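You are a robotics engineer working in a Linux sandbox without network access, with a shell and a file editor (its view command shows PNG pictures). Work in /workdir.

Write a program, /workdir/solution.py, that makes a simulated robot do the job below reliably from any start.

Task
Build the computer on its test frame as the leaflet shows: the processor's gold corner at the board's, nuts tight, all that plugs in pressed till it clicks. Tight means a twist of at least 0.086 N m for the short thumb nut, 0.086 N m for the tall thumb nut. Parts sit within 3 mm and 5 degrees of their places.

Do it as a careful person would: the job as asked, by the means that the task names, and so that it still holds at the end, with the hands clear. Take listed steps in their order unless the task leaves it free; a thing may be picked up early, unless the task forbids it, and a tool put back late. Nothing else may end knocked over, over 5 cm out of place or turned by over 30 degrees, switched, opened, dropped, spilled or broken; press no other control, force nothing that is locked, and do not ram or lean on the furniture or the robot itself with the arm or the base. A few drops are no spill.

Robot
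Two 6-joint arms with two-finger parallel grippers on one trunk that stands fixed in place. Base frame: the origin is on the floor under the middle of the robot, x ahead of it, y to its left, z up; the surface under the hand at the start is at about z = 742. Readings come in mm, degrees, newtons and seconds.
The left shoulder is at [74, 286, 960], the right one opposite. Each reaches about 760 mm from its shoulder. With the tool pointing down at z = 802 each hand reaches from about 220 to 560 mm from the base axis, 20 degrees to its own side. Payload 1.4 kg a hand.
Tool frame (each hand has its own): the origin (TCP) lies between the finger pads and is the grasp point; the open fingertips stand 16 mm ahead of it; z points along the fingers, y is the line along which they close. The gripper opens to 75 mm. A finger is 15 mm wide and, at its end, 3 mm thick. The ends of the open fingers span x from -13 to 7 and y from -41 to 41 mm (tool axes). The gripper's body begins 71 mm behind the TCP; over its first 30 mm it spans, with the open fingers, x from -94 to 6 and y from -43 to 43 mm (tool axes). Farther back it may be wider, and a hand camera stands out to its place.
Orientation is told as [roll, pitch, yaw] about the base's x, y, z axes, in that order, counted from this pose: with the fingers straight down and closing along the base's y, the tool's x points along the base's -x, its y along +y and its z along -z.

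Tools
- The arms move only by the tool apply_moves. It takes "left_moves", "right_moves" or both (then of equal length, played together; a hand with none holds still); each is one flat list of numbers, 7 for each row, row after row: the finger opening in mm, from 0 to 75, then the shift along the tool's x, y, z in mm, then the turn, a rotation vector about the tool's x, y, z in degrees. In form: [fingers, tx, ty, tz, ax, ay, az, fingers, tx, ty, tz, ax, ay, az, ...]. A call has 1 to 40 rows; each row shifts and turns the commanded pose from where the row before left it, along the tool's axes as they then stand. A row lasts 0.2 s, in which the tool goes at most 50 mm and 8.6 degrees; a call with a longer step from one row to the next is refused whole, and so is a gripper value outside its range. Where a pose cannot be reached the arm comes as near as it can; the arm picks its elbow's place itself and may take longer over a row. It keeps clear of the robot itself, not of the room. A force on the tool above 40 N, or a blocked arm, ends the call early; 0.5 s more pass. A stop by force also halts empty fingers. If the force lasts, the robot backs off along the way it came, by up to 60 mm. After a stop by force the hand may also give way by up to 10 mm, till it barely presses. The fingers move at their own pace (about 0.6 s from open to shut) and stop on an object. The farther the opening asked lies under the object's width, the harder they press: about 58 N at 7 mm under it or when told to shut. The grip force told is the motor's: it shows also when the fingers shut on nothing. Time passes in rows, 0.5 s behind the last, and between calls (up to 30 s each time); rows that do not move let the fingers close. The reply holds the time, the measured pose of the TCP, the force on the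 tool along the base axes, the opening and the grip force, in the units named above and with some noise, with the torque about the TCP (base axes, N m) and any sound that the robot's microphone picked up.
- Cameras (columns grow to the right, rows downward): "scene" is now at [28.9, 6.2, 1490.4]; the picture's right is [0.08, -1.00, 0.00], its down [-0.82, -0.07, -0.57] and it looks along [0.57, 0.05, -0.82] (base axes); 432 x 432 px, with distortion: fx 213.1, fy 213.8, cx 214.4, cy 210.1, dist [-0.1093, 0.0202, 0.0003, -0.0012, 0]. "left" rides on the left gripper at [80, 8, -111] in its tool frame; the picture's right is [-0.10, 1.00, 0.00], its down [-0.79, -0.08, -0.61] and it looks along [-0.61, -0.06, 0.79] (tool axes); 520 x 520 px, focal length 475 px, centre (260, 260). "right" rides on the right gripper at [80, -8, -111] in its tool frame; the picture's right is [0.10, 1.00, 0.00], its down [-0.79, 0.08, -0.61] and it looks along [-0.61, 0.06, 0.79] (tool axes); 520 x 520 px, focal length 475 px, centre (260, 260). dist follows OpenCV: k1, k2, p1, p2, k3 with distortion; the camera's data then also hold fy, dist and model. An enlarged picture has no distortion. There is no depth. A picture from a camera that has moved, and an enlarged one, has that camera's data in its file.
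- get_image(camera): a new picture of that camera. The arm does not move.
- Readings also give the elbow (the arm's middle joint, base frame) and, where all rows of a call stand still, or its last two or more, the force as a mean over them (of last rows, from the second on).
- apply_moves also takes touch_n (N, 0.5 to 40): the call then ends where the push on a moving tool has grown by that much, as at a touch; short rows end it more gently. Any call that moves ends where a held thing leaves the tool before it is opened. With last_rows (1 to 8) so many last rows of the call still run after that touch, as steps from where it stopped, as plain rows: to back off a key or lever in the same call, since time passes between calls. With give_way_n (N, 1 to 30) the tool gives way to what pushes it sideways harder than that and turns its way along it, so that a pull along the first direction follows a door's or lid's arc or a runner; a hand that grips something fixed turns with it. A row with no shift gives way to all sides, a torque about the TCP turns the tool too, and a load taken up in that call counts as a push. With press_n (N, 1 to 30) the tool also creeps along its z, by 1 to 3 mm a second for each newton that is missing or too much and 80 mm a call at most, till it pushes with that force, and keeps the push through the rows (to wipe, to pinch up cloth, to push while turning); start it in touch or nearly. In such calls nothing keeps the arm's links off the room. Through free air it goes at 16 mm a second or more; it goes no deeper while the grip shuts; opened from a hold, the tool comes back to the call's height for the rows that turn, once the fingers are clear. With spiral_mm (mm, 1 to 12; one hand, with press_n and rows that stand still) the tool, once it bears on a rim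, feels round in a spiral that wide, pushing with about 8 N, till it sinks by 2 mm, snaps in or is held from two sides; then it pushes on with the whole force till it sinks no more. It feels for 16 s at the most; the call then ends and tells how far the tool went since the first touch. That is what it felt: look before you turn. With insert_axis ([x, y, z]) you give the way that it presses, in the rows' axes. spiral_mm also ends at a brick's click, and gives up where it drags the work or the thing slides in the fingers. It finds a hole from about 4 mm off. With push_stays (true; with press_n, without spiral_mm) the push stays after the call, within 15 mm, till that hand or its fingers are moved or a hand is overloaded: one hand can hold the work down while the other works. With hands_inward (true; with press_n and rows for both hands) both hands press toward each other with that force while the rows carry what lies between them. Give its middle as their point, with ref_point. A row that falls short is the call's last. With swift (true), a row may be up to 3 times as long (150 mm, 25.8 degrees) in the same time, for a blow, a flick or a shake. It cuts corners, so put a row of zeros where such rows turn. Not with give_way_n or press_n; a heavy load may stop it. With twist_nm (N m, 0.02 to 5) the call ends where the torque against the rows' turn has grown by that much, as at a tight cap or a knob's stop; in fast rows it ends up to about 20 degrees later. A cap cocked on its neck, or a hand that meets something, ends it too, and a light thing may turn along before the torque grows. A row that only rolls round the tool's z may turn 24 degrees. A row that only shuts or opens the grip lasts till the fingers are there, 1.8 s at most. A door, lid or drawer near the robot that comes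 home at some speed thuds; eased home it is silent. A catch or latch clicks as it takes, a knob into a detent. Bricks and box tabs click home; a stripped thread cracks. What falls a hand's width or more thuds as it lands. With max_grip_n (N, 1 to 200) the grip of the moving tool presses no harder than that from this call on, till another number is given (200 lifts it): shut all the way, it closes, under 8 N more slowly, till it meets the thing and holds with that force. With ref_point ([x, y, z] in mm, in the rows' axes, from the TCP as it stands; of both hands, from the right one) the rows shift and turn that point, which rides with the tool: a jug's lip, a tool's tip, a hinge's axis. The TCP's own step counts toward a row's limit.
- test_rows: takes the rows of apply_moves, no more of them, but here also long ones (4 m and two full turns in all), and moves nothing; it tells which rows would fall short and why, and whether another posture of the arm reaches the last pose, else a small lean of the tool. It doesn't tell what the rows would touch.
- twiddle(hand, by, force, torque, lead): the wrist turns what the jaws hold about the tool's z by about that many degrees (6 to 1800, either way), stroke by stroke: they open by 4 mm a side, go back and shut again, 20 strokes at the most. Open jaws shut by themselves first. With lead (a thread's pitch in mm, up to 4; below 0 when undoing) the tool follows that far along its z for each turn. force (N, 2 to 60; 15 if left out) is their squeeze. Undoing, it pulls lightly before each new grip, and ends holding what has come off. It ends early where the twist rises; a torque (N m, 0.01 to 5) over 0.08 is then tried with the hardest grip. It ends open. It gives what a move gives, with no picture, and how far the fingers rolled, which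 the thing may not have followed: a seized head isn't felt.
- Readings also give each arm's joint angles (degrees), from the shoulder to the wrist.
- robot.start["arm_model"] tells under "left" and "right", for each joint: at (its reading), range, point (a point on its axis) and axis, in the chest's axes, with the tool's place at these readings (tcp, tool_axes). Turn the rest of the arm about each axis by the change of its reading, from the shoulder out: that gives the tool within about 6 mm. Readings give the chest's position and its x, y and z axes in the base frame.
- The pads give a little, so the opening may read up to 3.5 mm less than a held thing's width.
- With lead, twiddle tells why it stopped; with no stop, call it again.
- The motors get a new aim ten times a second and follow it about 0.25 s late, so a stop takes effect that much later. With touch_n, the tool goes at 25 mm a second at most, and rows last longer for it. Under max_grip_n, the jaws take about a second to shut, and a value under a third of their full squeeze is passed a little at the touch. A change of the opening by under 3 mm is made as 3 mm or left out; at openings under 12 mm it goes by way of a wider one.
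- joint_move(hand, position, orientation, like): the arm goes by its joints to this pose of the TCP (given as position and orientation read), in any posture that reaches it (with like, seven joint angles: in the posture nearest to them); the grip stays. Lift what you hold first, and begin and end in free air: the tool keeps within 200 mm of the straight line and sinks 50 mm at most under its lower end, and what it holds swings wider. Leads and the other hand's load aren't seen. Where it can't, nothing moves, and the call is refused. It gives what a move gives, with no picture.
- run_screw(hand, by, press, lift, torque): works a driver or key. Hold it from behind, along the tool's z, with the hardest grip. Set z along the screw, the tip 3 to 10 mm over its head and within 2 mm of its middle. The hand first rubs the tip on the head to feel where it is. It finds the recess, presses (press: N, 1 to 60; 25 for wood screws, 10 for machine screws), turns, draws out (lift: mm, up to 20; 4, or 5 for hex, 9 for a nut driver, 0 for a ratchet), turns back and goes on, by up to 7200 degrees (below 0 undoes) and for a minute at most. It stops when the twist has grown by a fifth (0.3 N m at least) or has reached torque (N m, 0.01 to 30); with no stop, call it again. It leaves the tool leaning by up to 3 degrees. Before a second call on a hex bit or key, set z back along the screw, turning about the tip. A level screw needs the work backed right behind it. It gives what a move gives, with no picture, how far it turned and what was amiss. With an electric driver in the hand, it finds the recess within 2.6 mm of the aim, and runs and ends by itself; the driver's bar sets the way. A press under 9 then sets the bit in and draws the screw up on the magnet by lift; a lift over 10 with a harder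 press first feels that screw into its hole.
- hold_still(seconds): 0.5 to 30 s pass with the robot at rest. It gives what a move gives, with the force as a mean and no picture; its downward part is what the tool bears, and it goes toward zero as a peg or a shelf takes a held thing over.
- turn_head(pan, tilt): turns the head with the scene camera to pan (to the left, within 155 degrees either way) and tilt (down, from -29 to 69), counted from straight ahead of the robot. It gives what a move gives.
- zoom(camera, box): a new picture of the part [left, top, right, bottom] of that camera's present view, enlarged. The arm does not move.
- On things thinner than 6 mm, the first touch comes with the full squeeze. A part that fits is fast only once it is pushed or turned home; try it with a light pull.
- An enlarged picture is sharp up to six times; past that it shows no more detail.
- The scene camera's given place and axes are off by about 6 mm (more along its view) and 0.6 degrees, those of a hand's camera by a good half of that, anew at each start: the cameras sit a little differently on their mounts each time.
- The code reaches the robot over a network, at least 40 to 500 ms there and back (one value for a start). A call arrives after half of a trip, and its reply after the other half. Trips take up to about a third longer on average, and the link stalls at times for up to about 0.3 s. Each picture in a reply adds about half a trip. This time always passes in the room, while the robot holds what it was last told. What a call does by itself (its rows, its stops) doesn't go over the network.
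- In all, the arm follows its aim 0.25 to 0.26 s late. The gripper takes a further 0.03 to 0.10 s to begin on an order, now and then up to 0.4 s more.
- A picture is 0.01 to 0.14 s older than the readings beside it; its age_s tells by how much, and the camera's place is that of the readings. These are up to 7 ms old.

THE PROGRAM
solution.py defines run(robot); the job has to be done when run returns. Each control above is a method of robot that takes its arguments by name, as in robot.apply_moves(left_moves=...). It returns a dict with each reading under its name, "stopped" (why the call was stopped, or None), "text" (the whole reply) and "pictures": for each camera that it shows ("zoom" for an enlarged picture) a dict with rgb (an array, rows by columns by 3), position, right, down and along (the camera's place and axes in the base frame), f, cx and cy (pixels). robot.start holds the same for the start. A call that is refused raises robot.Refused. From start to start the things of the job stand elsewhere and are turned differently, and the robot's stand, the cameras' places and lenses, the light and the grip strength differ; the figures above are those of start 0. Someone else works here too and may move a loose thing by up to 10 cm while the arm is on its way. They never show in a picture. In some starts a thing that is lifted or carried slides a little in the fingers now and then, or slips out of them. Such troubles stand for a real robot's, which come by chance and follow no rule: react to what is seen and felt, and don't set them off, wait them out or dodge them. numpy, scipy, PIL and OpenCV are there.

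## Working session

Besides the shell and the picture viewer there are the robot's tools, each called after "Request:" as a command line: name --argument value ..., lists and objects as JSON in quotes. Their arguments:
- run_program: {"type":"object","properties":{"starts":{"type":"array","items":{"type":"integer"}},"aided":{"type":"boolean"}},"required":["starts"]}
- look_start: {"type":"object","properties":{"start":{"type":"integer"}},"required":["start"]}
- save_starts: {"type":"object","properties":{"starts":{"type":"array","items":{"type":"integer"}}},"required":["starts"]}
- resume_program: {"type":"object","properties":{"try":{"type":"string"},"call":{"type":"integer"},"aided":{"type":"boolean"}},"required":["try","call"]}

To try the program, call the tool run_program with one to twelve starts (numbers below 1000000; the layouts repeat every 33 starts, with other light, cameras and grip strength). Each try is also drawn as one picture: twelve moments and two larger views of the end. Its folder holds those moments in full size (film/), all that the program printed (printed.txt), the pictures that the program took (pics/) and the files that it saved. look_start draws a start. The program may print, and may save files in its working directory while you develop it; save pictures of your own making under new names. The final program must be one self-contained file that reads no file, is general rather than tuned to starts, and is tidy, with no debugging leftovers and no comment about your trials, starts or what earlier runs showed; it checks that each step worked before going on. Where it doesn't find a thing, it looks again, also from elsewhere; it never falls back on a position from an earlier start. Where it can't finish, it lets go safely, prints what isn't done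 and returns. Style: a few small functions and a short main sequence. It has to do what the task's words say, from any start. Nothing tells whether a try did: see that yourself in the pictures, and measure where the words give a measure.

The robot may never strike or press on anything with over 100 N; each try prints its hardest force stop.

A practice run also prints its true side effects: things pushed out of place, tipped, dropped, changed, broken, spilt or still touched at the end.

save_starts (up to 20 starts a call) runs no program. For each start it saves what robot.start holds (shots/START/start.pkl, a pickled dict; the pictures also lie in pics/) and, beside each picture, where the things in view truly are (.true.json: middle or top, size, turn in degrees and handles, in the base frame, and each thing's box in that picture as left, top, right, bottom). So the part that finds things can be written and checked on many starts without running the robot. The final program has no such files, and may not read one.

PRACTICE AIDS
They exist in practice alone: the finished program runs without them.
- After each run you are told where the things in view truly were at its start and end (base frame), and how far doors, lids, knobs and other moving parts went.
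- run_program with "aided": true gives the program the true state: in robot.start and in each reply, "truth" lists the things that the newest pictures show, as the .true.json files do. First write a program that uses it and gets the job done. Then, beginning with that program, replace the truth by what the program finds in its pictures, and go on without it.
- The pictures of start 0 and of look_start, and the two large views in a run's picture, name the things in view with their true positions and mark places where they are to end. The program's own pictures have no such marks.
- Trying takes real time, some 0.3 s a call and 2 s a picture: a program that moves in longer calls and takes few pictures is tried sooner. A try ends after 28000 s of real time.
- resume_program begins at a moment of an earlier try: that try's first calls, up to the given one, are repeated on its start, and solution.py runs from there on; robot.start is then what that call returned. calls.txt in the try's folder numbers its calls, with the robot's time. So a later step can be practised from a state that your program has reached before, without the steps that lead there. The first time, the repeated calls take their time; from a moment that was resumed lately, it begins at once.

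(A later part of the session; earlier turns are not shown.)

```bash
cd /workdir; cat src/55_search.py src/57_room.py src/60_arm.py src/65_bench.py
```

```text
# ---------------------------------------------------------------- searching for things whose place is not known

def mosaic(pictures, pose):
    """One view made of enlarged pictures of one camera."""
    views = [View(picture, np.eye(4)) for picture in pictures]
    corners = np.concatenate([view.rays([(0, 0), view.size - 1])[:, :2] for view in views]) * views[0].f
    low, high = corners.min(0), corners.max(0)
    grid = np.stack(np.meshgrid(*map(np.arange, low, high)), -1) / views[0].f
    rgb = np.zeros((*grid.shape[:2], 3), np.uint8)
    for view, picture in zip(views, pictures):
        pixels = view.centre + view.f * grid
        rgb[view.shows(pixels, 0)] = read_at(picture['rgb'], pixels)[view.shows(pixels, 0)]
    return View({**pictures[0], 'rgb': rgb, 'cx': -low[0] - PIXEL, 'cy': -low[1] - PIXEL}, pose)


def find_mat(view):
    """The pose of the mat's front left corner."""
    points = np.stack(np.meshgrid(np.arange(100, 800, 2.), np.arange(-800, 800, 2.), TABLE_TOP, indexing='ij'), -1)[:, :, 0]
    red, green, blue = np.moveaxis(read_at(view.rgb, view.project(points)[0]), 2, 0)
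    mask = cv2.morphologyEx(np.uint8((blue > 1.35 * red + 5) & (green > 1.2 * red)), cv2.MORPH_OPEN, np.ones((2, 2)))
    front = np.flatnonzero(mask.sum(1) > 60)[0]
    filled = mask[front:front + MAT_DEPTH // 2].sum(0) > 12
    right = np.convolve(2. * filled - 1 + filled, np.ones(MAT_WIDTH // 2), 'valid').argmax()
    return shift(points[front, 0, 0], points[0, right, 1] + MAT_WIDTH, TABLE_TOP)


def skin(solids):
    """Points on a shape's surface, their normals times their weights, and their colours."""
    random, found = np.random.default_rng(0), []
    for solid in solids:
        hull = ConvexHull(solid.points)
        corners = solid.points[hull.simplices]
        area = np.cumsum(norm(np.cross(corners[:, 1] - corners[:, 0], corners[:, 2] - corners[:, 0]), axis=1) / 2)
        count = int(area[-1] ** .5 * min(2.5, 8 / len(solids) + .3)) + 1
        face = np.searchsorted(area, (np.arange(count) + .5) / count * area[-1])
        points = (random.dirichlet(np.ones(3), count)[..., None] * corners[face]).sum(1)
        found.append(np.c_[points, hull.equations[face, :3], np.tile([area[-1] / count, *solid.colour], (count, 1))])
    found = np.concatenate(found)
    found = found[distance_to(solids, found[:, :3] + .03 * found[:, 3:6]) > 0]
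    colours, which = np.unique(found[:, 7:], axis=0, return_inverse=True)
    weights = found[:, 6] / np.bincount(which, found[:, 6])[which] ** .6
    return found[:, :3], found[:, 3:6] * weights[:, None], colours[which]


class Evidence:
    """Tells how much better than the known scene a shape in some pose explains a view's colours."""

    def __init__(self, view, scene):
        self.view, self.gains = view, {}
        pixels = np.stack(np.meshgrid(*(np.arange(0., n, 2) for n in view.size)), -1)
        self.depth, owner, colour = (v.reshape(*pixels.shape[:2], *v.shape[1:]) for v in cast(view, scene, pixels.reshape(-1, 2)))
        seen = view.rgb[::2, ::2]
        light = (colour.sum(2) > 300) & (colour[..., 2] > 150) & (seen.sum(2) > 0)
        self.seen = seen * np.median(colour[light].sum(1) / seen[light].sum(1)) if light.sum() > 99 else seen
        self.explained = np.where(seen.sum(2) == 0, 1, np.where(owner < 0, .5, colour_match(self.seen, colour)))
        mm, grey = view.f / np.median(self.depth[owner >= 0]), np.log(view.rgb.mean(2) + 25)
        stripes = cv2.GaussianBlur(abs(grey - cv2.GaussianBlur(grey, (0, 0), 1.5 * mm)), (0, 0), 1.5 * mm)[::2, ::2]
        stripes = cv2.morphologyEx(stripes, cv2.MORPH_OPEN, np.ones((int(8 * mm) | 1,) * 2))
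        self.explained /= 1 + light * (stripes / .06) ** 4

    def gain(self, colour):
        if tuple(colour) not in self.gains:
            self.gains[tuple(colour)] = np.float32(colour_match(self.seen, colour * .9) - self.explained)
        return self.gains[tuple(colour)]

    def cells(self, pixels):
        return tuple(np.moveaxis(np.int32(np.clip(pixels[..., ::-1] / 2 + .5, 0, np.array(self.depth.shape) - 1)), -1, 0))

    def suggests(self, solids, points, radius):
        """Whether there is some unexplained colour of the shape round each point."""
        pixels, depth = self.view.project(points)
        gain = np.max([self.gain(solid.colour) for solid in solids], 0).clip(0)
        width = int(radius * self.view.f / max(np.median(depth), 100)) + 1
        return self.view.shows(pixels) & (cv2.blur(gain, (width, width))[self.cells(pixels)] > .1)

    def score(self, surface, pose, places):
        """The gain on the surface, less what is left of its colours just outside, and the weight in sight; for each place."""
        points, normals, colours = apply(pose, surface[0]), surface[1] @ pose[:3, :3].T, surface[2]
        sight = unit(self.view.pose[:3, 3] - places.mean(0) - pose[:3, 3])
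        across = np.linalg.svd(sight[None])[2][1:]
        rim = ConvexHull(points @ across.T).vertices
        outside = points[rim] + 3.5 * unit((points[rim] - points.mean(0)) @ across.T) @ across
        weights = (normals @ sight).clip(0)
        gained, weighed = np.zeros((2, len(places)))
        for colour in np.unique(colours[weights > 0], axis=0):
            chosen = (colours == colour).all(1) & (weights > 0)
            pixels, depth = self.view.project(places[:, None] + points[chosen])
            cells = self.cells(pixels)
            seen = self.view.shows(pixels) & (depth < self.depth[cells] + 4)
            gained += (self.gain(colour)[cells] * seen) @ weights[chosen]
            weighed += (.4 + .6 * seen) @ weights[chosen]
            left = self.gain(colour)[self.cells(self.view.project(places[:, None] + outside)[0])].clip(0).mean(1)
            gained -= left * weights[chosen].sum() * (np.ptp(points, axis=0).max() < 200)
        return np.array([gained, weighed])


def seek(evidence, scene, solids, poses, places, doubt, tries=6):
    """Tries the shape in each pose at each place and fits the likeliest to the edges. Gives (merit, pose), best first."""
    surface, found = skin(solids), []
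    patch = np.unique(places[:, :2] // 150, axis=0, return_inverse=True)[1]
    patches = [places[patch == k] for k in range(patch.max() + 1)]

    def merit(pose, places):
        gained, weighed = sum(e.score(surface, pose, places) for e in evidence)
        return gained / np.maximum(weighed, 1e-6)

    table, places = np.array([np.concatenate([merit(pose, p) for p in patches]) for pose in poses]), np.concatenate(patches)
    for _ in range(tries):
        best, place = np.unravel_index(table.argmax(), table.shape)
        alike = np.array([norm(turn_of(pose @ inv(poses[best]))) < 3 * doubt[5] for pose in poses])
        table[np.ix_(alike, norm(places - places[place], axis=1) < 2.5 * doubt[0])] = -1
        pose, spread, supports = shift(*places[place]) @ poses[best], np.diag(np.square(doubt)), []
        for view in [e.view for e in evidence]:
            pivot = apply(pose, surface[0].mean(0))
            motion, information, support = locate(view, [(solids, pose)], scene, pivot, spread)
            pose, spread = about(pivot, motion) @ pose, inv(information)
            supports += list(support)
        found.append((merit(pose, np.zeros((1, 3)))[0] * sum(supports) / (len(supports) + 5), pose))
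    return sorted(found, key=lambda f: -f[0])


def grid(x0, x1, y0, y1, step, z=0.):
    return np.stack(np.meshgrid(np.arange(x0, x1, step), np.arange(y0, y1, step), z), -1).reshape(-1, 3)


# ---------------------------------------------------------------- room to move

FINGER_DOTS = [dots(FINGER[:1] + block(-7, 7, 0, 3, 12, TIP, SHADE), 4), dots(FINGER[1:2], 10), dots(FINGER[2:], 20)]
PALM_DOTS, BODY_DOTS = dots(PALM, 12), dots(PALM + WRIST, 22)


def hand_dots(gap):
    """Points on the gripper in three groups, from the fingertips back."""
    tips, middle, roots = (np.r_[p + gap / 2 * Y, p * [1, -1, 1] - gap / 2 * Y] for p in FINGER_DOTS)
    return tips, middle, np.r_[roots, BODY_DOTS]


def apart(first, second):
    """For pairs of tool poses, each given with its arm's shoulder, about how near the middles of the two arms come."""
    spines = []
    for shoulder, poses in (first, second):
        points = [poses[..., :3, 3] - 44 * poses[..., :3, 0] - back * poses[..., :3, 2] for back in (100, 135, 170, 240)]
        elbow = .6 * shoulder + .4 * points[2] + 190 * Z
        spines.append(np.stack(points + [points[3] + part * (elbow - points[3]) for part in (.25, .5, .75, 1)], -2))
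    return norm(spines[0][..., None, :] - spines[1][..., None, :, :], axis=-1).min((-1, -2))


class Heights:
    """The height of everything on the table, as a map; whatever clears it can also be lifted straight up."""

    CORNER, CELL, SHAPE = np.array([0, -800]), 1.25, (680, 1280)

    def __init__(self, bodies):
        self.maps = {0: np.full(self.SHAPE, TABLE_TOP - 30, np.float32)}
        for points in sorted((apply(pose, s.points) for solids, pose in bodies for s in solids), key=lambda p: p[:, 2].max()):
            corners = cv2.convexHull(np.int32((points[:, :2] - self.CORNER)[:, ::-1] / self.CELL * 16))
            cv2.fillConvexPoly(self.maps[0], corners, float(points[:, 2].max()), shift=4)

    def at(self, points, margin=0):
        """The greatest height within the margin of each point; with a margin below 0, the least."""
        if margin not in self.maps:
            disc = cv2.getStructuringElement(cv2.MORPH_ELLIPSE, (2 * round(abs(margin) / self.CELL) + 1,) * 2)
            self.maps[margin] = (cv2.dilate if margin > 0 else cv2.erode)(self.maps[0], disc)
        cells = np.clip((points[..., :2] - self.CORNER) / self.CELL + .5, 0, np.array(self.SHAPE) - 1).astype(int)
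        return self.maps[margin][cells[..., 0], cells[..., 1]]

    def headroom(self, poses, points, margin):
        """For each pose, how far the points, taken that much wider, are above everything."""
        moved = np.float32(points) @ np.float32(poses[:, :3, :3]).transpose(0, 2, 1) + np.float32(poses[:, None, :3, 3])
        return (moved[..., 2] - self.at(moved, margin)).min(1)

    def squeeze(self, poses, gap):
        """For each pose, a cost for how little room the gripper has there; infinite where it would touch."""
        cost = np.zeros(len(poses))
        for points, margins, least in zip(hand_dots(gap), ((1.3, 4), (4, 9), (9, 18)), (.4, 2, 4)):
            free = np.flatnonzero(np.isfinite(cost))
            room = self.headroom(poses[free], points, margins[0])
            cost[free] += np.where(room < least, np.inf, least / np.maximum(room, least))
            free = free[room >= least]
            cost[free] += .7 * (self.headroom(poses[free], points, margins[1]) < 0)
        return cost


# ---------------------------------------------------------------- moving the arms

class Trouble(Exception):
    """A step did not go as planned."""


class Arm(Hand):
    """A hand that can be moved. Its aim, the commanded joints, has to lead the joints by a bias and by their drag."""

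    def __init__(self, bench, side):
        super().__init__(bench.world, side)
        self.bench, self.load, self.opening, self.checks, self.adrift = bench, None, 75., 0, False
        self.read(bench.robot.start)
        self.aim, self.bias, self.drag, self.vague = self.joints, np.zeros(6), np.zeros(6), 9.

    def read(self, reply):
        reading = shift(*reply[self.side + '_position'])
        reading[:3, :3] = Rotation.from_euler('xyz', reply[self.side + '_orientation'], degrees=True).as_matrix() * [-1, 1, -1]
        self.take(reading)
        self.gap, self.force = reply[self.side + '_finger_gap'], np.array(reply[self.side + '_contact_force'])

    def steps(self, aims):
        """The aims with enough between them that each is one row from the one before."""
        found, last = [], self.aim
        for aim in np.clip(aims, RANGES[:, 0] + 1, RANGES[:, 1] - 1):
            step = jacobian(self.side, last) @ (aim - last)
            count = int(max(norm(step[:3]) / 40, norm(step[3:]) / 7.5, abs(aim - last).max() / 12)) + 1
            found += list(np.linspace(last, aim, count + 1)[1:])
            last = aim
        return found

    def rows(self, aims):
        poses = [chain(self.side, aim)[0] for aim in [self.aim, *aims]]
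        steps = [inv(a) @ b for a, b in zip(poses, poses[1:])]
        return [round(float(v), 4) for step in steps for v in (self.opening, *step[:3, 3], *turn_of(step))]

    def follow(self, aims, **options):
        return self.bench.play({self: self.steps(aims)}, **options)

    def grip(self, opening, **options):
        self.opening = opening
        return self.follow([self.aim], **options)

    def line(self, *poses):
        """The joints along the straight ways from pose to pose."""
        found = [self.pose()]
        for pose in poses:
            start, step = found[-1], step_to(found[-1], pose)
            count = int(max(norm(step[:3]) / 15, norm(step[3:]) / 5)) + 1
            found += [about(start[:3, 3], step * (k + 1) / count) @ start for k in range(count)]
        return self.joints_at(np.array(found[1:]))

    def led(self, way):
        """The aims that bring the joints along a way."""
        aims = []
        for last, joints in zip([self.joints, *way], way):
            self.drag = np.where(abs(joints - last) > .03, DRAG * np.sign(joints - last), self.drag)
            aims.append(joints + self.bias + self.drag)
        return aims

    def move(self, way, free=True):
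        """Leads the joints along a way and, if it ends in free air, learns the bias from where they stop."""
        start, reply = self.place(), self.follow(self.led(way))
        self.vague += .05 + (norm(self.place() - start) / 70) ** 2
        if free:
            self.vague /= self.vague + 1
            self.bias += self.vague * (np.clip(self.aim - self.drag - self.joints, -9, 9) - self.bias)
        return reply

    def glide(self, *poses, free=True):
        self.move(self.line(*poses), free)

    def land(self, poses, force, point):
        """Glides through the poses and at the last presses straight down with a force, at a point."""
        aims = self.led(self.line(*poses))
        return self.follow(aims + [aims[-1] + self.lead(-share * force * Z, point) for share in (0, .5, 1)])

    def reach(self, pose, within, free=True):
        """Glides to a pose, again if the fingertips are not within so many mm of their place."""
        for _ in range(3):
            if norm(apply(pose, TIP * Z) - apply(self.pose(), TIP * Z)) > within:
                self.glide(pose, free=free)

    def lift(self, height):
        """Goes straight up, also with a new load, and there sets the robot's commanded pose anew if it may be off."""
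        goal = shift(z=height) @ self.pose()
        for _ in range(4):
            self.vague += 9
            self.glide(goal)
            if self.place()[2] > goal[2, 3] - 8:
                break
        else:
            raise Trouble(f'the {self.side} hand is caught')
        if self.adrift:
            pose = chain(self.side, self.aim)[0]
            angles = Rotation.from_matrix(pose[:3, :3] * [-1, 1, -1]).as_euler('xyz', degrees=True)
            self.bench.call('joint_move', hand=self.side, position=pose[:3, 3].tolist(), orientation=angles.tolist(),
                            like=np.insert(self.aim, 2, 0).tolist())
            self.bias, self.adrift = self.aim - self.drag - self.joints, False

    def push(self, pose, force, point):
        """Pushes with a force at a point, as if the hand were to stay in this pose."""
        return self.follow(np.linspace(self.aim, self.joints_at(pose) + self.bias + self.lead(force, point), 5)[1:])

    def route(self, pose):
        """The joints on a way up, over everything and down to a pose."""
        goal, heights = self.joints_at(pose), self.bench.heights(self.load, *self.bench.arms)
        points = np.concatenate(hand_dots(self.opening if not self.load else self.gap)
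                                + ((apply(self.load.local, self.load.kind.dots),) if self.load else ()))
        poses = np.array([self.pose_at(q) for q in np.linspace(self.joints, goal, int(abs(goal - self.joints).max() / 3) + 3)])
        height = poses[:, 2, 3] + np.maximum(20 - heights.headroom(poses, points, 18), 0)
        poses[:, 2, 3] = np.minimum(np.maximum.accumulate(height), np.maximum.accumulate(height[::-1])[::-1])
        over = self.joints_at(poses)
        over = np.r_[over[:1], over[:-1:2], over[-1:], over[-1:]]
        down = [shift(z=z) @ pose for z in np.arange(0, max(poses[-1, 2, 3] - pose[2, 3], 1), 25)[::-1]]
        return np.clip(np.r_[self.line(poses[0]), over, self.joints_at(np.array(down))], RANGES[:, 0], RANGES[:, 1])

    def travel(self, pose):
        self.vague += 2
        self.move(self.route(pose))
        if self.load:
            self.load.loosen((.5, .1, .5, .3, 1, .3), self.pose(), self.place())

    def park(self):
        pose = shift(150, 520 * SIDE[self.side], 1000) @ turn(z=40 * SIDE[self.side]) @ OVER
        if norm(pose[:3, 3] - self.place()) > 40:
            self.travel(pose)

    def lead(self, force, point):
        """How far the aim has to lead the joints for the hand to push with a force at a point."""
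        return np.degrees(np.degrees(jacobian(self.side, self.joints, point)[:3]).T @ force / 1000 / STIFFNESS)


# ---------------------------------------------------------------- the bench: the robot and all that it knows

class Part(Thing):
    """One part of the computer. It has no shape in the world while it is not known where it is."""

    def __init__(self, world, kind):
        super().__init__(world, kind.name, None)
        self.kind, self.stray, self.fitted = kind, True, False

    def put(self, parent, local, doubt, stray=False):
        self.settle(parent, local, doubt)
        self.solids, self.stray = self.kind.solids, stray

    def unsettle(self):
        super().unsettle()
        if not isinstance(self.parent, Hand) and self.kind is not BOARD:
            self.loosen((2, 2, 1.5, 4, 4, 4))

    def middle(self):
        return apply(self.pose(), self.kind.middle)

    def level(self):
        """Turns a round part that lies about its own axis, so that its y is level."""
        up = self.pose()[2, :3]
        if len(self.kind.turns) > 4 and abs(up[2]) < .9:
            self.local = self.local @ turn(z=np.degrees(np.arctan2(up[1], up[0])))


class Bench:
    def __init__(self, robot):
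        self.robot, self.world = robot, World()
        self.arms = [Arm(self, side) for side in SIDE]
        self.head, self.table, self.frame, *self.trays = (
            Thing(self.world, name, None) for name in ('head', 'table', 'frame', 'left tray', 'right tray'))
        Thing(self.world, 'chest', CHEST)
        self.parts = [Part(self.world, kind) for kind in [kind for kind, _ in LEFT_HOMES + RIGHT_HOMES] + STRAYS]
        self.board = self.parts[0]
        self.lenses = {name: {**picture, 'size': len(picture['rgb'])} for name, picture in robot.start['pictures'].items()}

    def call(self, name, **arguments):
        reply = getattr(self.robot, name)(**arguments)
        for arm in self.arms if 'left_position' in reply else ():
            arm.read(reply)
        return reply

    def play(self, aims, expected=None, **options):
        """Leads one arm or both through their aims. Where the robot stops early or falls short, this raises Trouble, unless that is expected."""
        count = max(map(len, aims.values()))
        aims = {arm: list(way) + [way[-1]] * (count - len(way)) for arm, way in aims.items()}
        for first in range(0, count, 40):
            rows = {arm.side + '_moves': arm.rows(way[first:first + 40]) for arm, way in aims.items()}
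            reply = self.call('apply_moves', **rows, **options)
            failed = reply['stopped'] or 'out of reach' in reply['text']
            for arm, way in aims.items():
                arm.aim = arm.joints if failed else way[first:first + 40][-1]
                arm.adrift |= bool(failed) and 'now the measured one' not in reply['text']
            if failed and expected and expected in reply['text']:
                break
            if failed:
                raise Trouble(reply['stopped'] or 'a pose was out of reach')
        return reply

    def heights(self, *without):
        return Heights(self.world.bodies(without))

    def picture(self, arm=None, points=None):
        """A view of a hand's camera (the head's if none), enlarged round these points if there are any."""
        name, camera = (arm.side, arm.camera) if arm else ('scene', self.head)
        if points is None:
            view = View(self.call('get_image', camera=name)['pictures'][name])
        else:
            view = View(self.call('zoom', camera=name, box=self.box_round(name, camera, points))['pictures']['zoom'])
        if arm:
            arm.take(view.told @ inv(MOUNT[name]))
        view.pose = camera.pose()
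        return view

    def pixels_of(self, name, camera, points):
        lens, local = self.lenses[name], apply(inv(camera.pose()), points)
        flat, (k1, k2, *_) = local[:, :2] / np.maximum(local[:, 2:], 1), lens.get('dist', (0, 0))
        square = (flat ** 2).sum(1, keepdims=True)
        return [lens['cx'], lens['cy']] + lens['f'] * flat * (1 + k1 * square + k2 * square ** 2), lens['size']

    def box_round(self, name, camera, points):
        pixels, size = self.pixels_of(name, camera, points)
        pixels = pixels.clip(0, size)
        least = size / 2 * max(self.lenses[name]['f'] / norm(points.mean(0) - camera.place()) / 6.5, .18)
        half = min(max(np.ptp(pixels, axis=0).max() / 2 + size / 25, least), size / 2)
        centre = np.clip((pixels.min(0) + pixels.max(0)) / 2, half, size - half)
        return [float(v) for v in np.r_[centre - half, centre + half]]

    def landmarks(self):
        return [thing for thing in (self.board, self.frame, *self.trays) if thing.solids and not isinstance(thing.parent, Arm)]

    def orient(self, view, camera, least=150):
        """Learns from the large things in a view where its camera is, and where they are."""
        hands = [body for arm in self.arms for body in arm.bodies()]
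        for thing in self.landmarks():
            if len(outline(view, thing.bodies(), hands)[0]) > least:
                self.world.observe(view, camera, thing)

    def look(self, arm):
        view = self.picture(arm)
        self.orient(view, arm.camera)
        if not arm.load and arm.gap > 14 and arm.checks < 6:
            arm.checks += bool(self.world.observe(view, arm.camera, arm, bodies=arm.bodies()[:2]))
        return view

    def examine(self, arm, part, around=()):
        """Fits a part to an enlarged picture of it and of the points around it. Tells whether it is there."""
        view = self.picture(arm, np.r_[apply(part.pose(), part.kind.points), np.reshape(around, (-1, 3))])
        camera = arm.camera if arm else self.head
        if len(around):
            self.orient(view, camera, 60)
        return bool(self.world.observe(view, camera, part))

    def overview(self):
        """A sharp view of the whole table from the head."""
        (low, high), pictures = np.sort(self.pixels_of('scene', self.head, grid(165, 790, -580, 600, 20, TABLE_TOP))[0], 0)[[0, -1]], []
        size = self.lenses['scene']['size']
        side = max(size / 6, (high[1] - low[1]) / 2 + 4)
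        for left in np.linspace(low[0], high[0] - side, int((high[0] - low[0]) / (side - 8)) + 1).clip(0, size - side):
            for top in (low[1], high[1] - side):
                box = [float(v) for v in (left, top, left + side, top + side)]
                pictures.append(self.call('zoom', camera='scene', box=box)['pictures']['zoom'])
        return mosaic(pictures, self.head.pose())
```

```bash
cd /workdir; cat src/70_find.py src/75_plan.py
```

```text
# ---------------------------------------------------------------- finding the things

def survey(bench):
    """With the arms aside, finds the mat, the trays with what stands on them, the frame and the stray parts."""
    bench.call('turn_head', pan=0, tilt=60)
    bench.head.settle(None, bench.picture().told, (5, 5, 8, .6, .6, .6))
    for arm in bench.arms:
        arm.park()
    view = bench.overview()
    bench.table.solids, bench.table.local = TABLE, find_mat(view)
    x, y = bench.table.place()[:2]
    for thing, solids, homes, turns, places in (
            (bench.trays[0], LEFT_TRAY, LEFT_HOMES, range(-110, -69, 5), grid(x + 150, x + 450, y - 260, y - 20, 8, 748)),
            (bench.trays[1], RIGHT_TRAY, RIGHT_HOMES, range(-110, -69, 3), grid(x + 100, x + 360, y - 740, y - 480, 6, 748)),
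            (bench.frame, FRAME, [], range(0, 360, 5), grid(x + 80, x + 400, y - 580, y - 240, 10, 749))):
        scene, whole = bench.world.bodies(), solids + sum((placed(home, kind.solids) for kind, home in homes), [])
        merit, pose = seek([Evidence(view, scene)], scene, whole, [turn(z=a) for a in turns], places, (6, 6, 4, .5, .5, 2.5), 3)[0]
        if merit < .06:
            raise Trouble(f'the {thing.name} is not in sight')
        thing.solids = solids
        thing.settle(None, shift(*view.on_level(view.project(pose[:3, 3])[0], places[0, 2])) @ turn(z=yaw_of(pose)), (4, 4, .3, .05, .05, 1))
        bench.world.observe(view, bench.head, thing, .2, [(whole, thing.pose())])
        for kind, home in homes:
            part = next(part for part in bench.parts if part.kind is kind and not part.solids)
            part.put(thing, home, (1, 1, .3, .1, .1, .5) if kind in (BOARD, PROCESSOR) else (.7, 1, .4, .7, 2.5, 1))
    bench.orient(view, bench.head)
    bench.table.local = find_mat(view)
    for part in bench.parts:
        if not part.solids:
            spot(bench, part, [view])


def spot(bench, part, views, near=None, within=0):
    """Searches the views for a part that lies or stands on the mat, or near a point. Tells whether it is found."""
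    kind, part.solids, (x, y, _) = part.kind, None, bench.table.place()
    scene, size = bench.world.bodies(), norm(np.ptp(kind.points, axis=0))
    places = grid(x, x + MAT_DEPTH, y - MAT_WIDTH, y + 18, max(size / 18, 3))
    places = places if near is None else places[norm((places - near)[:, :2], axis=1) < within]
    places[:, 2] = Heights([body for thing in bench.landmarks() for body in thing.bodies()]).at(places, -9).clip(TABLE_TOP)
    evidence = [Evidence(view, scene) for view in views]
    places = places[np.any([e.suggests(kind.solids, places + min(size / 4, 25) * Z, size / 4) for e in evidence], 0)]
    if not len(places):
        return False
    poses = [turn(z=a) @ rest for rest in kind.rests
             for a in np.arange(0, 360 / len(kind.turns) if abs(rest[2, 2]) > .9 else 360, min(20, 700 / size))]
    found = seek(evidence, scene, kind.solids, poses, places, (*[max(size / 35, 2.5)] * 2, 2, *[max(200 / size, 4 * (size < 150))] * 2, min(15, 500 / size)))
    merit, pose = found[0]
    if merit > .08:
        part.put(None, pose, (1.5, 1.5, 1.5, 3, 3, 3), stray=True)
    return merit > .08


# ---------------------------------------------------------------- choosing how to hold and carry a part

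PAD = grid(-4.5, 5, -9, TIP - 1, 1.5)[:, [0, 2, 1]]
Hold = collections.namedtuple('Hold', 'arm tool width')  # the tool's pose is in the part's axes
Way = collections.namedtuple('Way', 'cost holds goal meeting', defaults=(None, None, None))


def opening_for(width):
    return float(np.clip(width + 11, 15, 75))


@functools.cache
def holds(kind):
    """The ways to hold a kind of part: the tool's poses in the part's axes, the widths there and how poor each hold is."""
    found, ups = [], np.concatenate([(rest @ kind.turns)[:, 2, :3] for rest in [UP, *kind.rests]])
    for point, axis, width in kind.pinches:
        fingers = np.concatenate(hand_dots(width + 1.5)[:2] + (PALM_DOTS,))
        for angle, way, bite in itertools.product(range(0, 360, 5), (1, -1), (0, 2, 4, 7, 11)):
            along = apply(turn(*axis * angle), np.roll(axis, 1))
            if (ups @ along).min() > -.5:
                continue
            pose = shift(*(point - (TIP - bite) * along))
            pose[:3, :3] = np.c_[np.cross(way * axis, along), way * axis, along]
            touch = apply(pose, PAD)[np.all([kind.within(apply(pose, PAD + s * (width / 2 - .8) * Y)) for s in (1, -1)], 0)]
            if len(touch) > 3 and not kind.within(apply(pose, fingers)).any():
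                found.append((pose, width, 10 / len(touch) + bite / 40 + norm((touch.mean(0) - kind.middle)[:2]) / 40))
    return tuple(map(np.array, zip(*found)))


def reach_cost(arm, poses, heights, gaps):
    """The cost of having the tool at each of these poses, and of lifting it from there."""
    cost = 3 * (1 + poses[:, 2, 2]) + np.maximum(*(strain(arm.joints_at(shift(z=z) @ poses)) for z in (0, 50)))
    for gap in gaps:
        cost[cost < 6] += heights.squeeze(poses[cost < 6], gap) / len(gaps)
    return np.where(cost < 6, cost, np.inf)


def options(arm, kind, pose, heights):
    """For each hold, the cost of having the part in this pose with it, and the turn of the part that suits it best."""
    tools, widths, _ = holds(kind)
    poses = pose @ kind.turns[:, None] @ tools
    cost = np.full(poses.shape[:2], np.inf)
    for width in np.unique(widths):
        chosen = (poses[..., 2, 2] < -.5) & (abs(poses[..., 2, 1]) < .13) & (widths == width)
        cost[chosen] = reach_cost(arm, poses[chosen], heights, (opening_for(width), width))
    return cost.min(0), kind.turns[cost.argmin(0)]


def clearance(first, first_gap, second, second_gap, every=1):
    """For pairs of tool poses, how far the two grippers are from each other; less for their bodies than for their tips."""
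    room = np.inf
    for step, gap, other_gap in ((inv(first) @ second, second_gap, first_gap), (inv(second) @ first, first_gap, second_gap)):
        for points, spare in zip(hand_dots(gap), (0, 3, 10)):
            moved = np.float32(points[::every]) @ np.float32(step[:, :3, :3]).transpose(0, 2, 1) + np.float32(step[:, None, :3, 3])
            moved[..., 1] = abs(moved[..., 1])
            room = np.minimum(room, np.minimum(distance_to(PALM + WRIST, moved), distance_to(FINGER, moved - other_gap / 2 * Y)).min(1) - spare)
    return room


def meeting_for(giver, taker, kind, heights):
    """The cost and the part's pose for passing it from one hold to the other."""
    poses = np.tile(np.eye(4), (4000, 1, 1))
    poses[:, :3, :3] = Rotation.random(len(poses), 0).as_matrix()
    poses[:, :3, 3] = np.random.default_rng(0).uniform((340, -60, 880), (440, 60, 950), (len(poses), 3)) - poses[:, :3, :3] @ kind.middle
    cost = (1 - poses[:, 2, 2]) * norm(kind.middle) / 40
    for hold in (giver, taker):
        tools = poses @ hold.tool
        inward = -tools[:, 1, 2] * SIDE[hold.arm.side]
        cost += np.where(inward > .3, 1 - inward + tools[:, 2, 2].clip(0) * 2, np.inf)
        for back in (0, 100):
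            cost += strain(hold.arm.joints_at(tools @ shift(z=-back))) / 2
            free = np.flatnonzero(cost < 6)
            cost[free[heights.headroom(tools[free] @ shift(z=-back), BODY_DOTS, 18) < 25]] = np.inf
    cost += np.where(apart(*((hold.arm.shoulder, poses @ hold.tool) for hold in (giver, taker))) > 140, 0, np.inf)
    return (cost.min(), poses[cost.argmin()]) if cost.min() < 6 else (np.inf, None)


class Planner:
    """Finds the best way to bring one part to a pose: in one hand, from hand to hand, or by setting it down on the way."""

    def __init__(self, bench, part):
        self.bench, self.part, self.kind, self.heights, self.known = bench, part, part.kind, bench.heights(part, *bench.arms), {}

    def options(self, arm, pose):
        key = arm, pose.tobytes()
            cost, turns = options(arm, self.kind, pose, self.heights)
            self.known[key] = cost + holds(self.kind)[2] / 2, turns

    def direct(self, start, goal):
        (tools, widths, _), ways = holds(self.kind), []
        for arm in self.bench.arms:
            (first, taken), (second, left) = self.options(arm, start), self.options(arm, goal)
            k = (first + second).argmin()
            ways.append(Way(first[k] + second[k], [Hold(arm, taken[k] @ tools[k], widths[k])], goal @ left[k] @ inv(taken[k])))
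        return min(ways, key=lambda way: way.cost)

    def passed(self, start, goal, giver, taker):
        (tools, widths, poor), random = holds(self.kind), np.random.default_rng(0)
        (first, taken), (second, left) = self.options(giver, start), self.options(taker, goal)
        if not np.isfinite(first.min() + second.min()):
            return Way(np.inf)
        a, b = (random.choice(len(tools), 2500, p=np.exp(-1.5 * c) / np.exp(-1.5 * c).sum()) for c in (first, second))
        turns = self.kind.turns[random.integers(len(self.kind.turns), size=len(a))]
        mine, yours = taken[a] @ tools[a], turns @ tools[b]
        cost = np.where((mine[:, :3, 2] * yours[:, :3, 2]).sum(1) < .6, 2 + first[a] + second[b] + (poor[a] + poor[b]) / 2, np.inf)
        for every, spare in ((9, (0, 0)), (1, (0, 11)), (1, (11, 0))):
            best = np.argsort(cost)[:2500 if every > 1 else 100]
            best, before, cost = best[np.isfinite(cost[best])], cost, np.full(len(a), np.inf)
            for gaps in set(zip(widths[a[best]], widths[b[best]])):
                k = best[(widths[a[best]] == gaps[0]) & (widths[b[best]] == gaps[1])]
                room = clearance(mine[k], gaps[0] + spare[0], yours[k], gaps[1] + spare[1], every)
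                cost[k] = before[k] + np.where(room > 2, 2 / room.clip(2), np.inf)
        ways = [Way(np.inf)]
        for k in np.argsort(cost)[:min(6, np.isfinite(cost).sum())]:
            pair = Hold(giver, mine[k], widths[a[k]]), Hold(taker, yours[k], widths[b[k]])
            more, meeting = meeting_for(*pair, self.kind, self.heights)
            ways.append(Way(cost[k] + more / 2, pair, goal @ left[b[k]] @ inv(turns[k]), meeting))
        return min(ways, key=lambda way: way.cost)

    def leg(self, start, goal, bound=np.inf):
        way = self.direct(start, goal)
        for giver, taker in itertools.permutations(self.bench.arms):
            if self.options(giver, start)[0].min() + self.options(taker, goal)[0].min() + 4 < min(way.cost, bound):
                way = min(way, self.passed(start, goal, giver, taker), key=lambda way: way.cost)
        return way

    def rests(self, kept_free=()):
        """Poses on the mat or a tray in which the part could be set down, with room round it."""
        kind, (x, y, _) = self.kind, self.bench.table.place()
        heights = Heights(self.bench.world.bodies([self.part, *self.bench.arms]) + [
            (block(-160, 160, -116, 116, 0, 9, BLACK), pose) for pose in (self.bench.frame.pose(), *kept_free)])
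        places = grid(max(x + 35, 230), x + MAT_DEPTH, y - MAT_WIDTH + 35, y, 8)
        places[:, 2] = heights.at(places)
        places = places[(places[:, 2] - heights.at(places, -min(np.ptp(kind.points[:, :2]) / 2 + 8, 24)) < 1) & (places[:, 2] < TABLE_TOP + 9)]
        far = np.sort([norm((places - arm.shoulder)[:, :2], axis=1) for arm in self.bench.arms], 0)
        for rest in kind.rests:
            for angle in np.arange(0, 360 / len(kind.turns) if abs(rest[2, 2]) > .9 else 360, 45):
                points = apply(turn(z=angle) @ rest, kind.dots) * [1, 1, 0]
                points = points[np.unique(points // 10, axis=0, return_index=True)[1]]
                cost = (far[0] - 420).clip(0) / 60 + (far[1] - 520).clip(0) / 200 + (300 - places[:, 0]).clip(0) / 60
                for margin, over, price in ((10, 1, np.inf), (18, 8, 1), (35, 15, 1), (60, 30, 1)):
                    cost += np.where(heights.at(places[:, None] + points, margin).max(1) > places[:, 2] + over, price, 0)
                for _ in range(4):
                    if np.isfinite(cost).any():
                        place = places[cost.argmin()]
                        cost[norm(places - place, axis=1) < 80] = np.inf
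                        yield shift(*place) @ turn(z=angle) @ rest

    def first_leg(self, goal):
        """The way to the goal or, if that is better, to a resting place from which the goal is easily reached."""
        start = self.part.pose()
        best = self.leg(start, goal)
        if best.cost > 9:
            for rest in sorted(self.rests(), key=lambda rest: self.direct(start, rest).cost + min(
                    self.options(arm, goal)[0].min() + self.options(other, rest)[0].min() for arm, other in itertools.product(self.bench.arms, repeat=2))):
                first = self.leg(start, rest, best.cost - 4)
                cost = first.cost + 2 + (self.leg(rest, goal, best.cost - first.cost - 2).cost if first.cost + 4 < best.cost else np.inf)
                best = first._replace(cost=cost) if cost < best.cost else best
        if not np.isfinite(best.cost):
            raise Trouble(f'no way is free to take the {self.part.name} to its seat')
        return best


def swept(bench, part, moves):
    """Whether the frame would touch a part if it were drawn by each of these moves."""
    points = apply(part.pose(), part.kind.dots[::5]) - moves[:, None, None] * np.linspace(.1, 1, 7)[:, None, None]
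    return (abs(apply(inv(bench.frame.pose()), points)[..., :2]) < (162, 118)).all(-1).any((1, 2))


def best_move(bench):
    """How to draw the frame, past the trays, so that the hands reach its seats best."""
    frame, (front, _, _) = bench.frame.pose(), bench.table.place()
    seats = np.array([apply(frame @ BOARD_SEAT if on_board else frame, seat[:3, 3]) for _, on_board, seat in STEPS])
    weights = np.array([3 if kind in (SHORT_NUT, TALL_NUT) else 1 for kind, _, _ in STEPS])
    trays = Heights([body for tray in bench.trays for body in tray.bodies()])
    moves = np.r_[[0 * Z], grid(-260, 1, -120, 121, 6)]
    way = apply(frame, dots(FRAME[:1], 10)) + moves[:, None, None] * np.linspace(.2, 1, 5)[:, None, None]
    blocked = ((trays.at(way, 5) > TABLE_TOP).sum((1, 2)) + 9 * (way[:, -1, :, 0].min(1) < front + 3)
               + 1.5 * sum(swept(bench, part, moves) for part in bench.parts if part.solids and not part.parent))
    moved = seats + moves[:, None]
    far = np.min([norm((moved - arm.shoulder)[..., :2], axis=2) for arm in bench.arms], 0)
    cost = (((far - 440).clip(0) ** 2 + 3 * (275 - moved[..., 0]).clip(0) ** 2) @ weights / 2000
            + norm(moves, axis=1) / 200 + moves.any(1) * (3 + 5 * blocked))
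    return moves[cost.argmin()]


def handles(bench, move):
    """A hold on the frame for each hand, on either side of the line along which it is to move."""
    (tools, widths, _), frame, costs = holds(TEST_FRAME), bench.frame.pose(), []
    heights = Heights(bench.world.bodies([bench.frame, *bench.arms]) + [(FRAME[:1], pose) for pose in (frame, shift(*move) @ frame)])
    for arm in bench.arms:
        aside = apply(frame, tools[:, :3, 3] + TIP * tools[:, :3, 2]) - frame[:3, 3]
        aside = aside @ unit(np.cross(move, Z)) * SIDE[arm.side]
        cost = sum(options(arm, TEST_FRAME, shift(*part * move) @ frame, heights)[0] for part in (0, 1)) + 100 / aside.clip(1)
        depth = tools[:, 2, 3] + TIP * tools[:, 2, 2]
        costs.append(cost + abs(depth - np.where(widths > 12, 12, 7)) / 4)
    a, b = (np.ravel(k) for k in np.meshgrid(*(np.argsort(cost)[:60] for cost in costs)))
    cost = costs[0][a] + costs[1][b] + np.where(clearance(tools[a], 26, tools[b], 26, 5) > 12, 0, np.inf)
    cost += (190 - apart(*((arm.shoulder, shift(*move) @ frame @ tools[k]) for arm, k in zip(bench.arms, (a, b))))).clip(0) / 8
    if not np.isfinite(cost.min()):
        raise Trouble('the hands cannot take hold of the frame')
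    return [Hold(arm, tools[k[cost.argmin()]], widths[k[cost.argmin()]]) for arm, k in zip(bench.arms, (a, b))]
```

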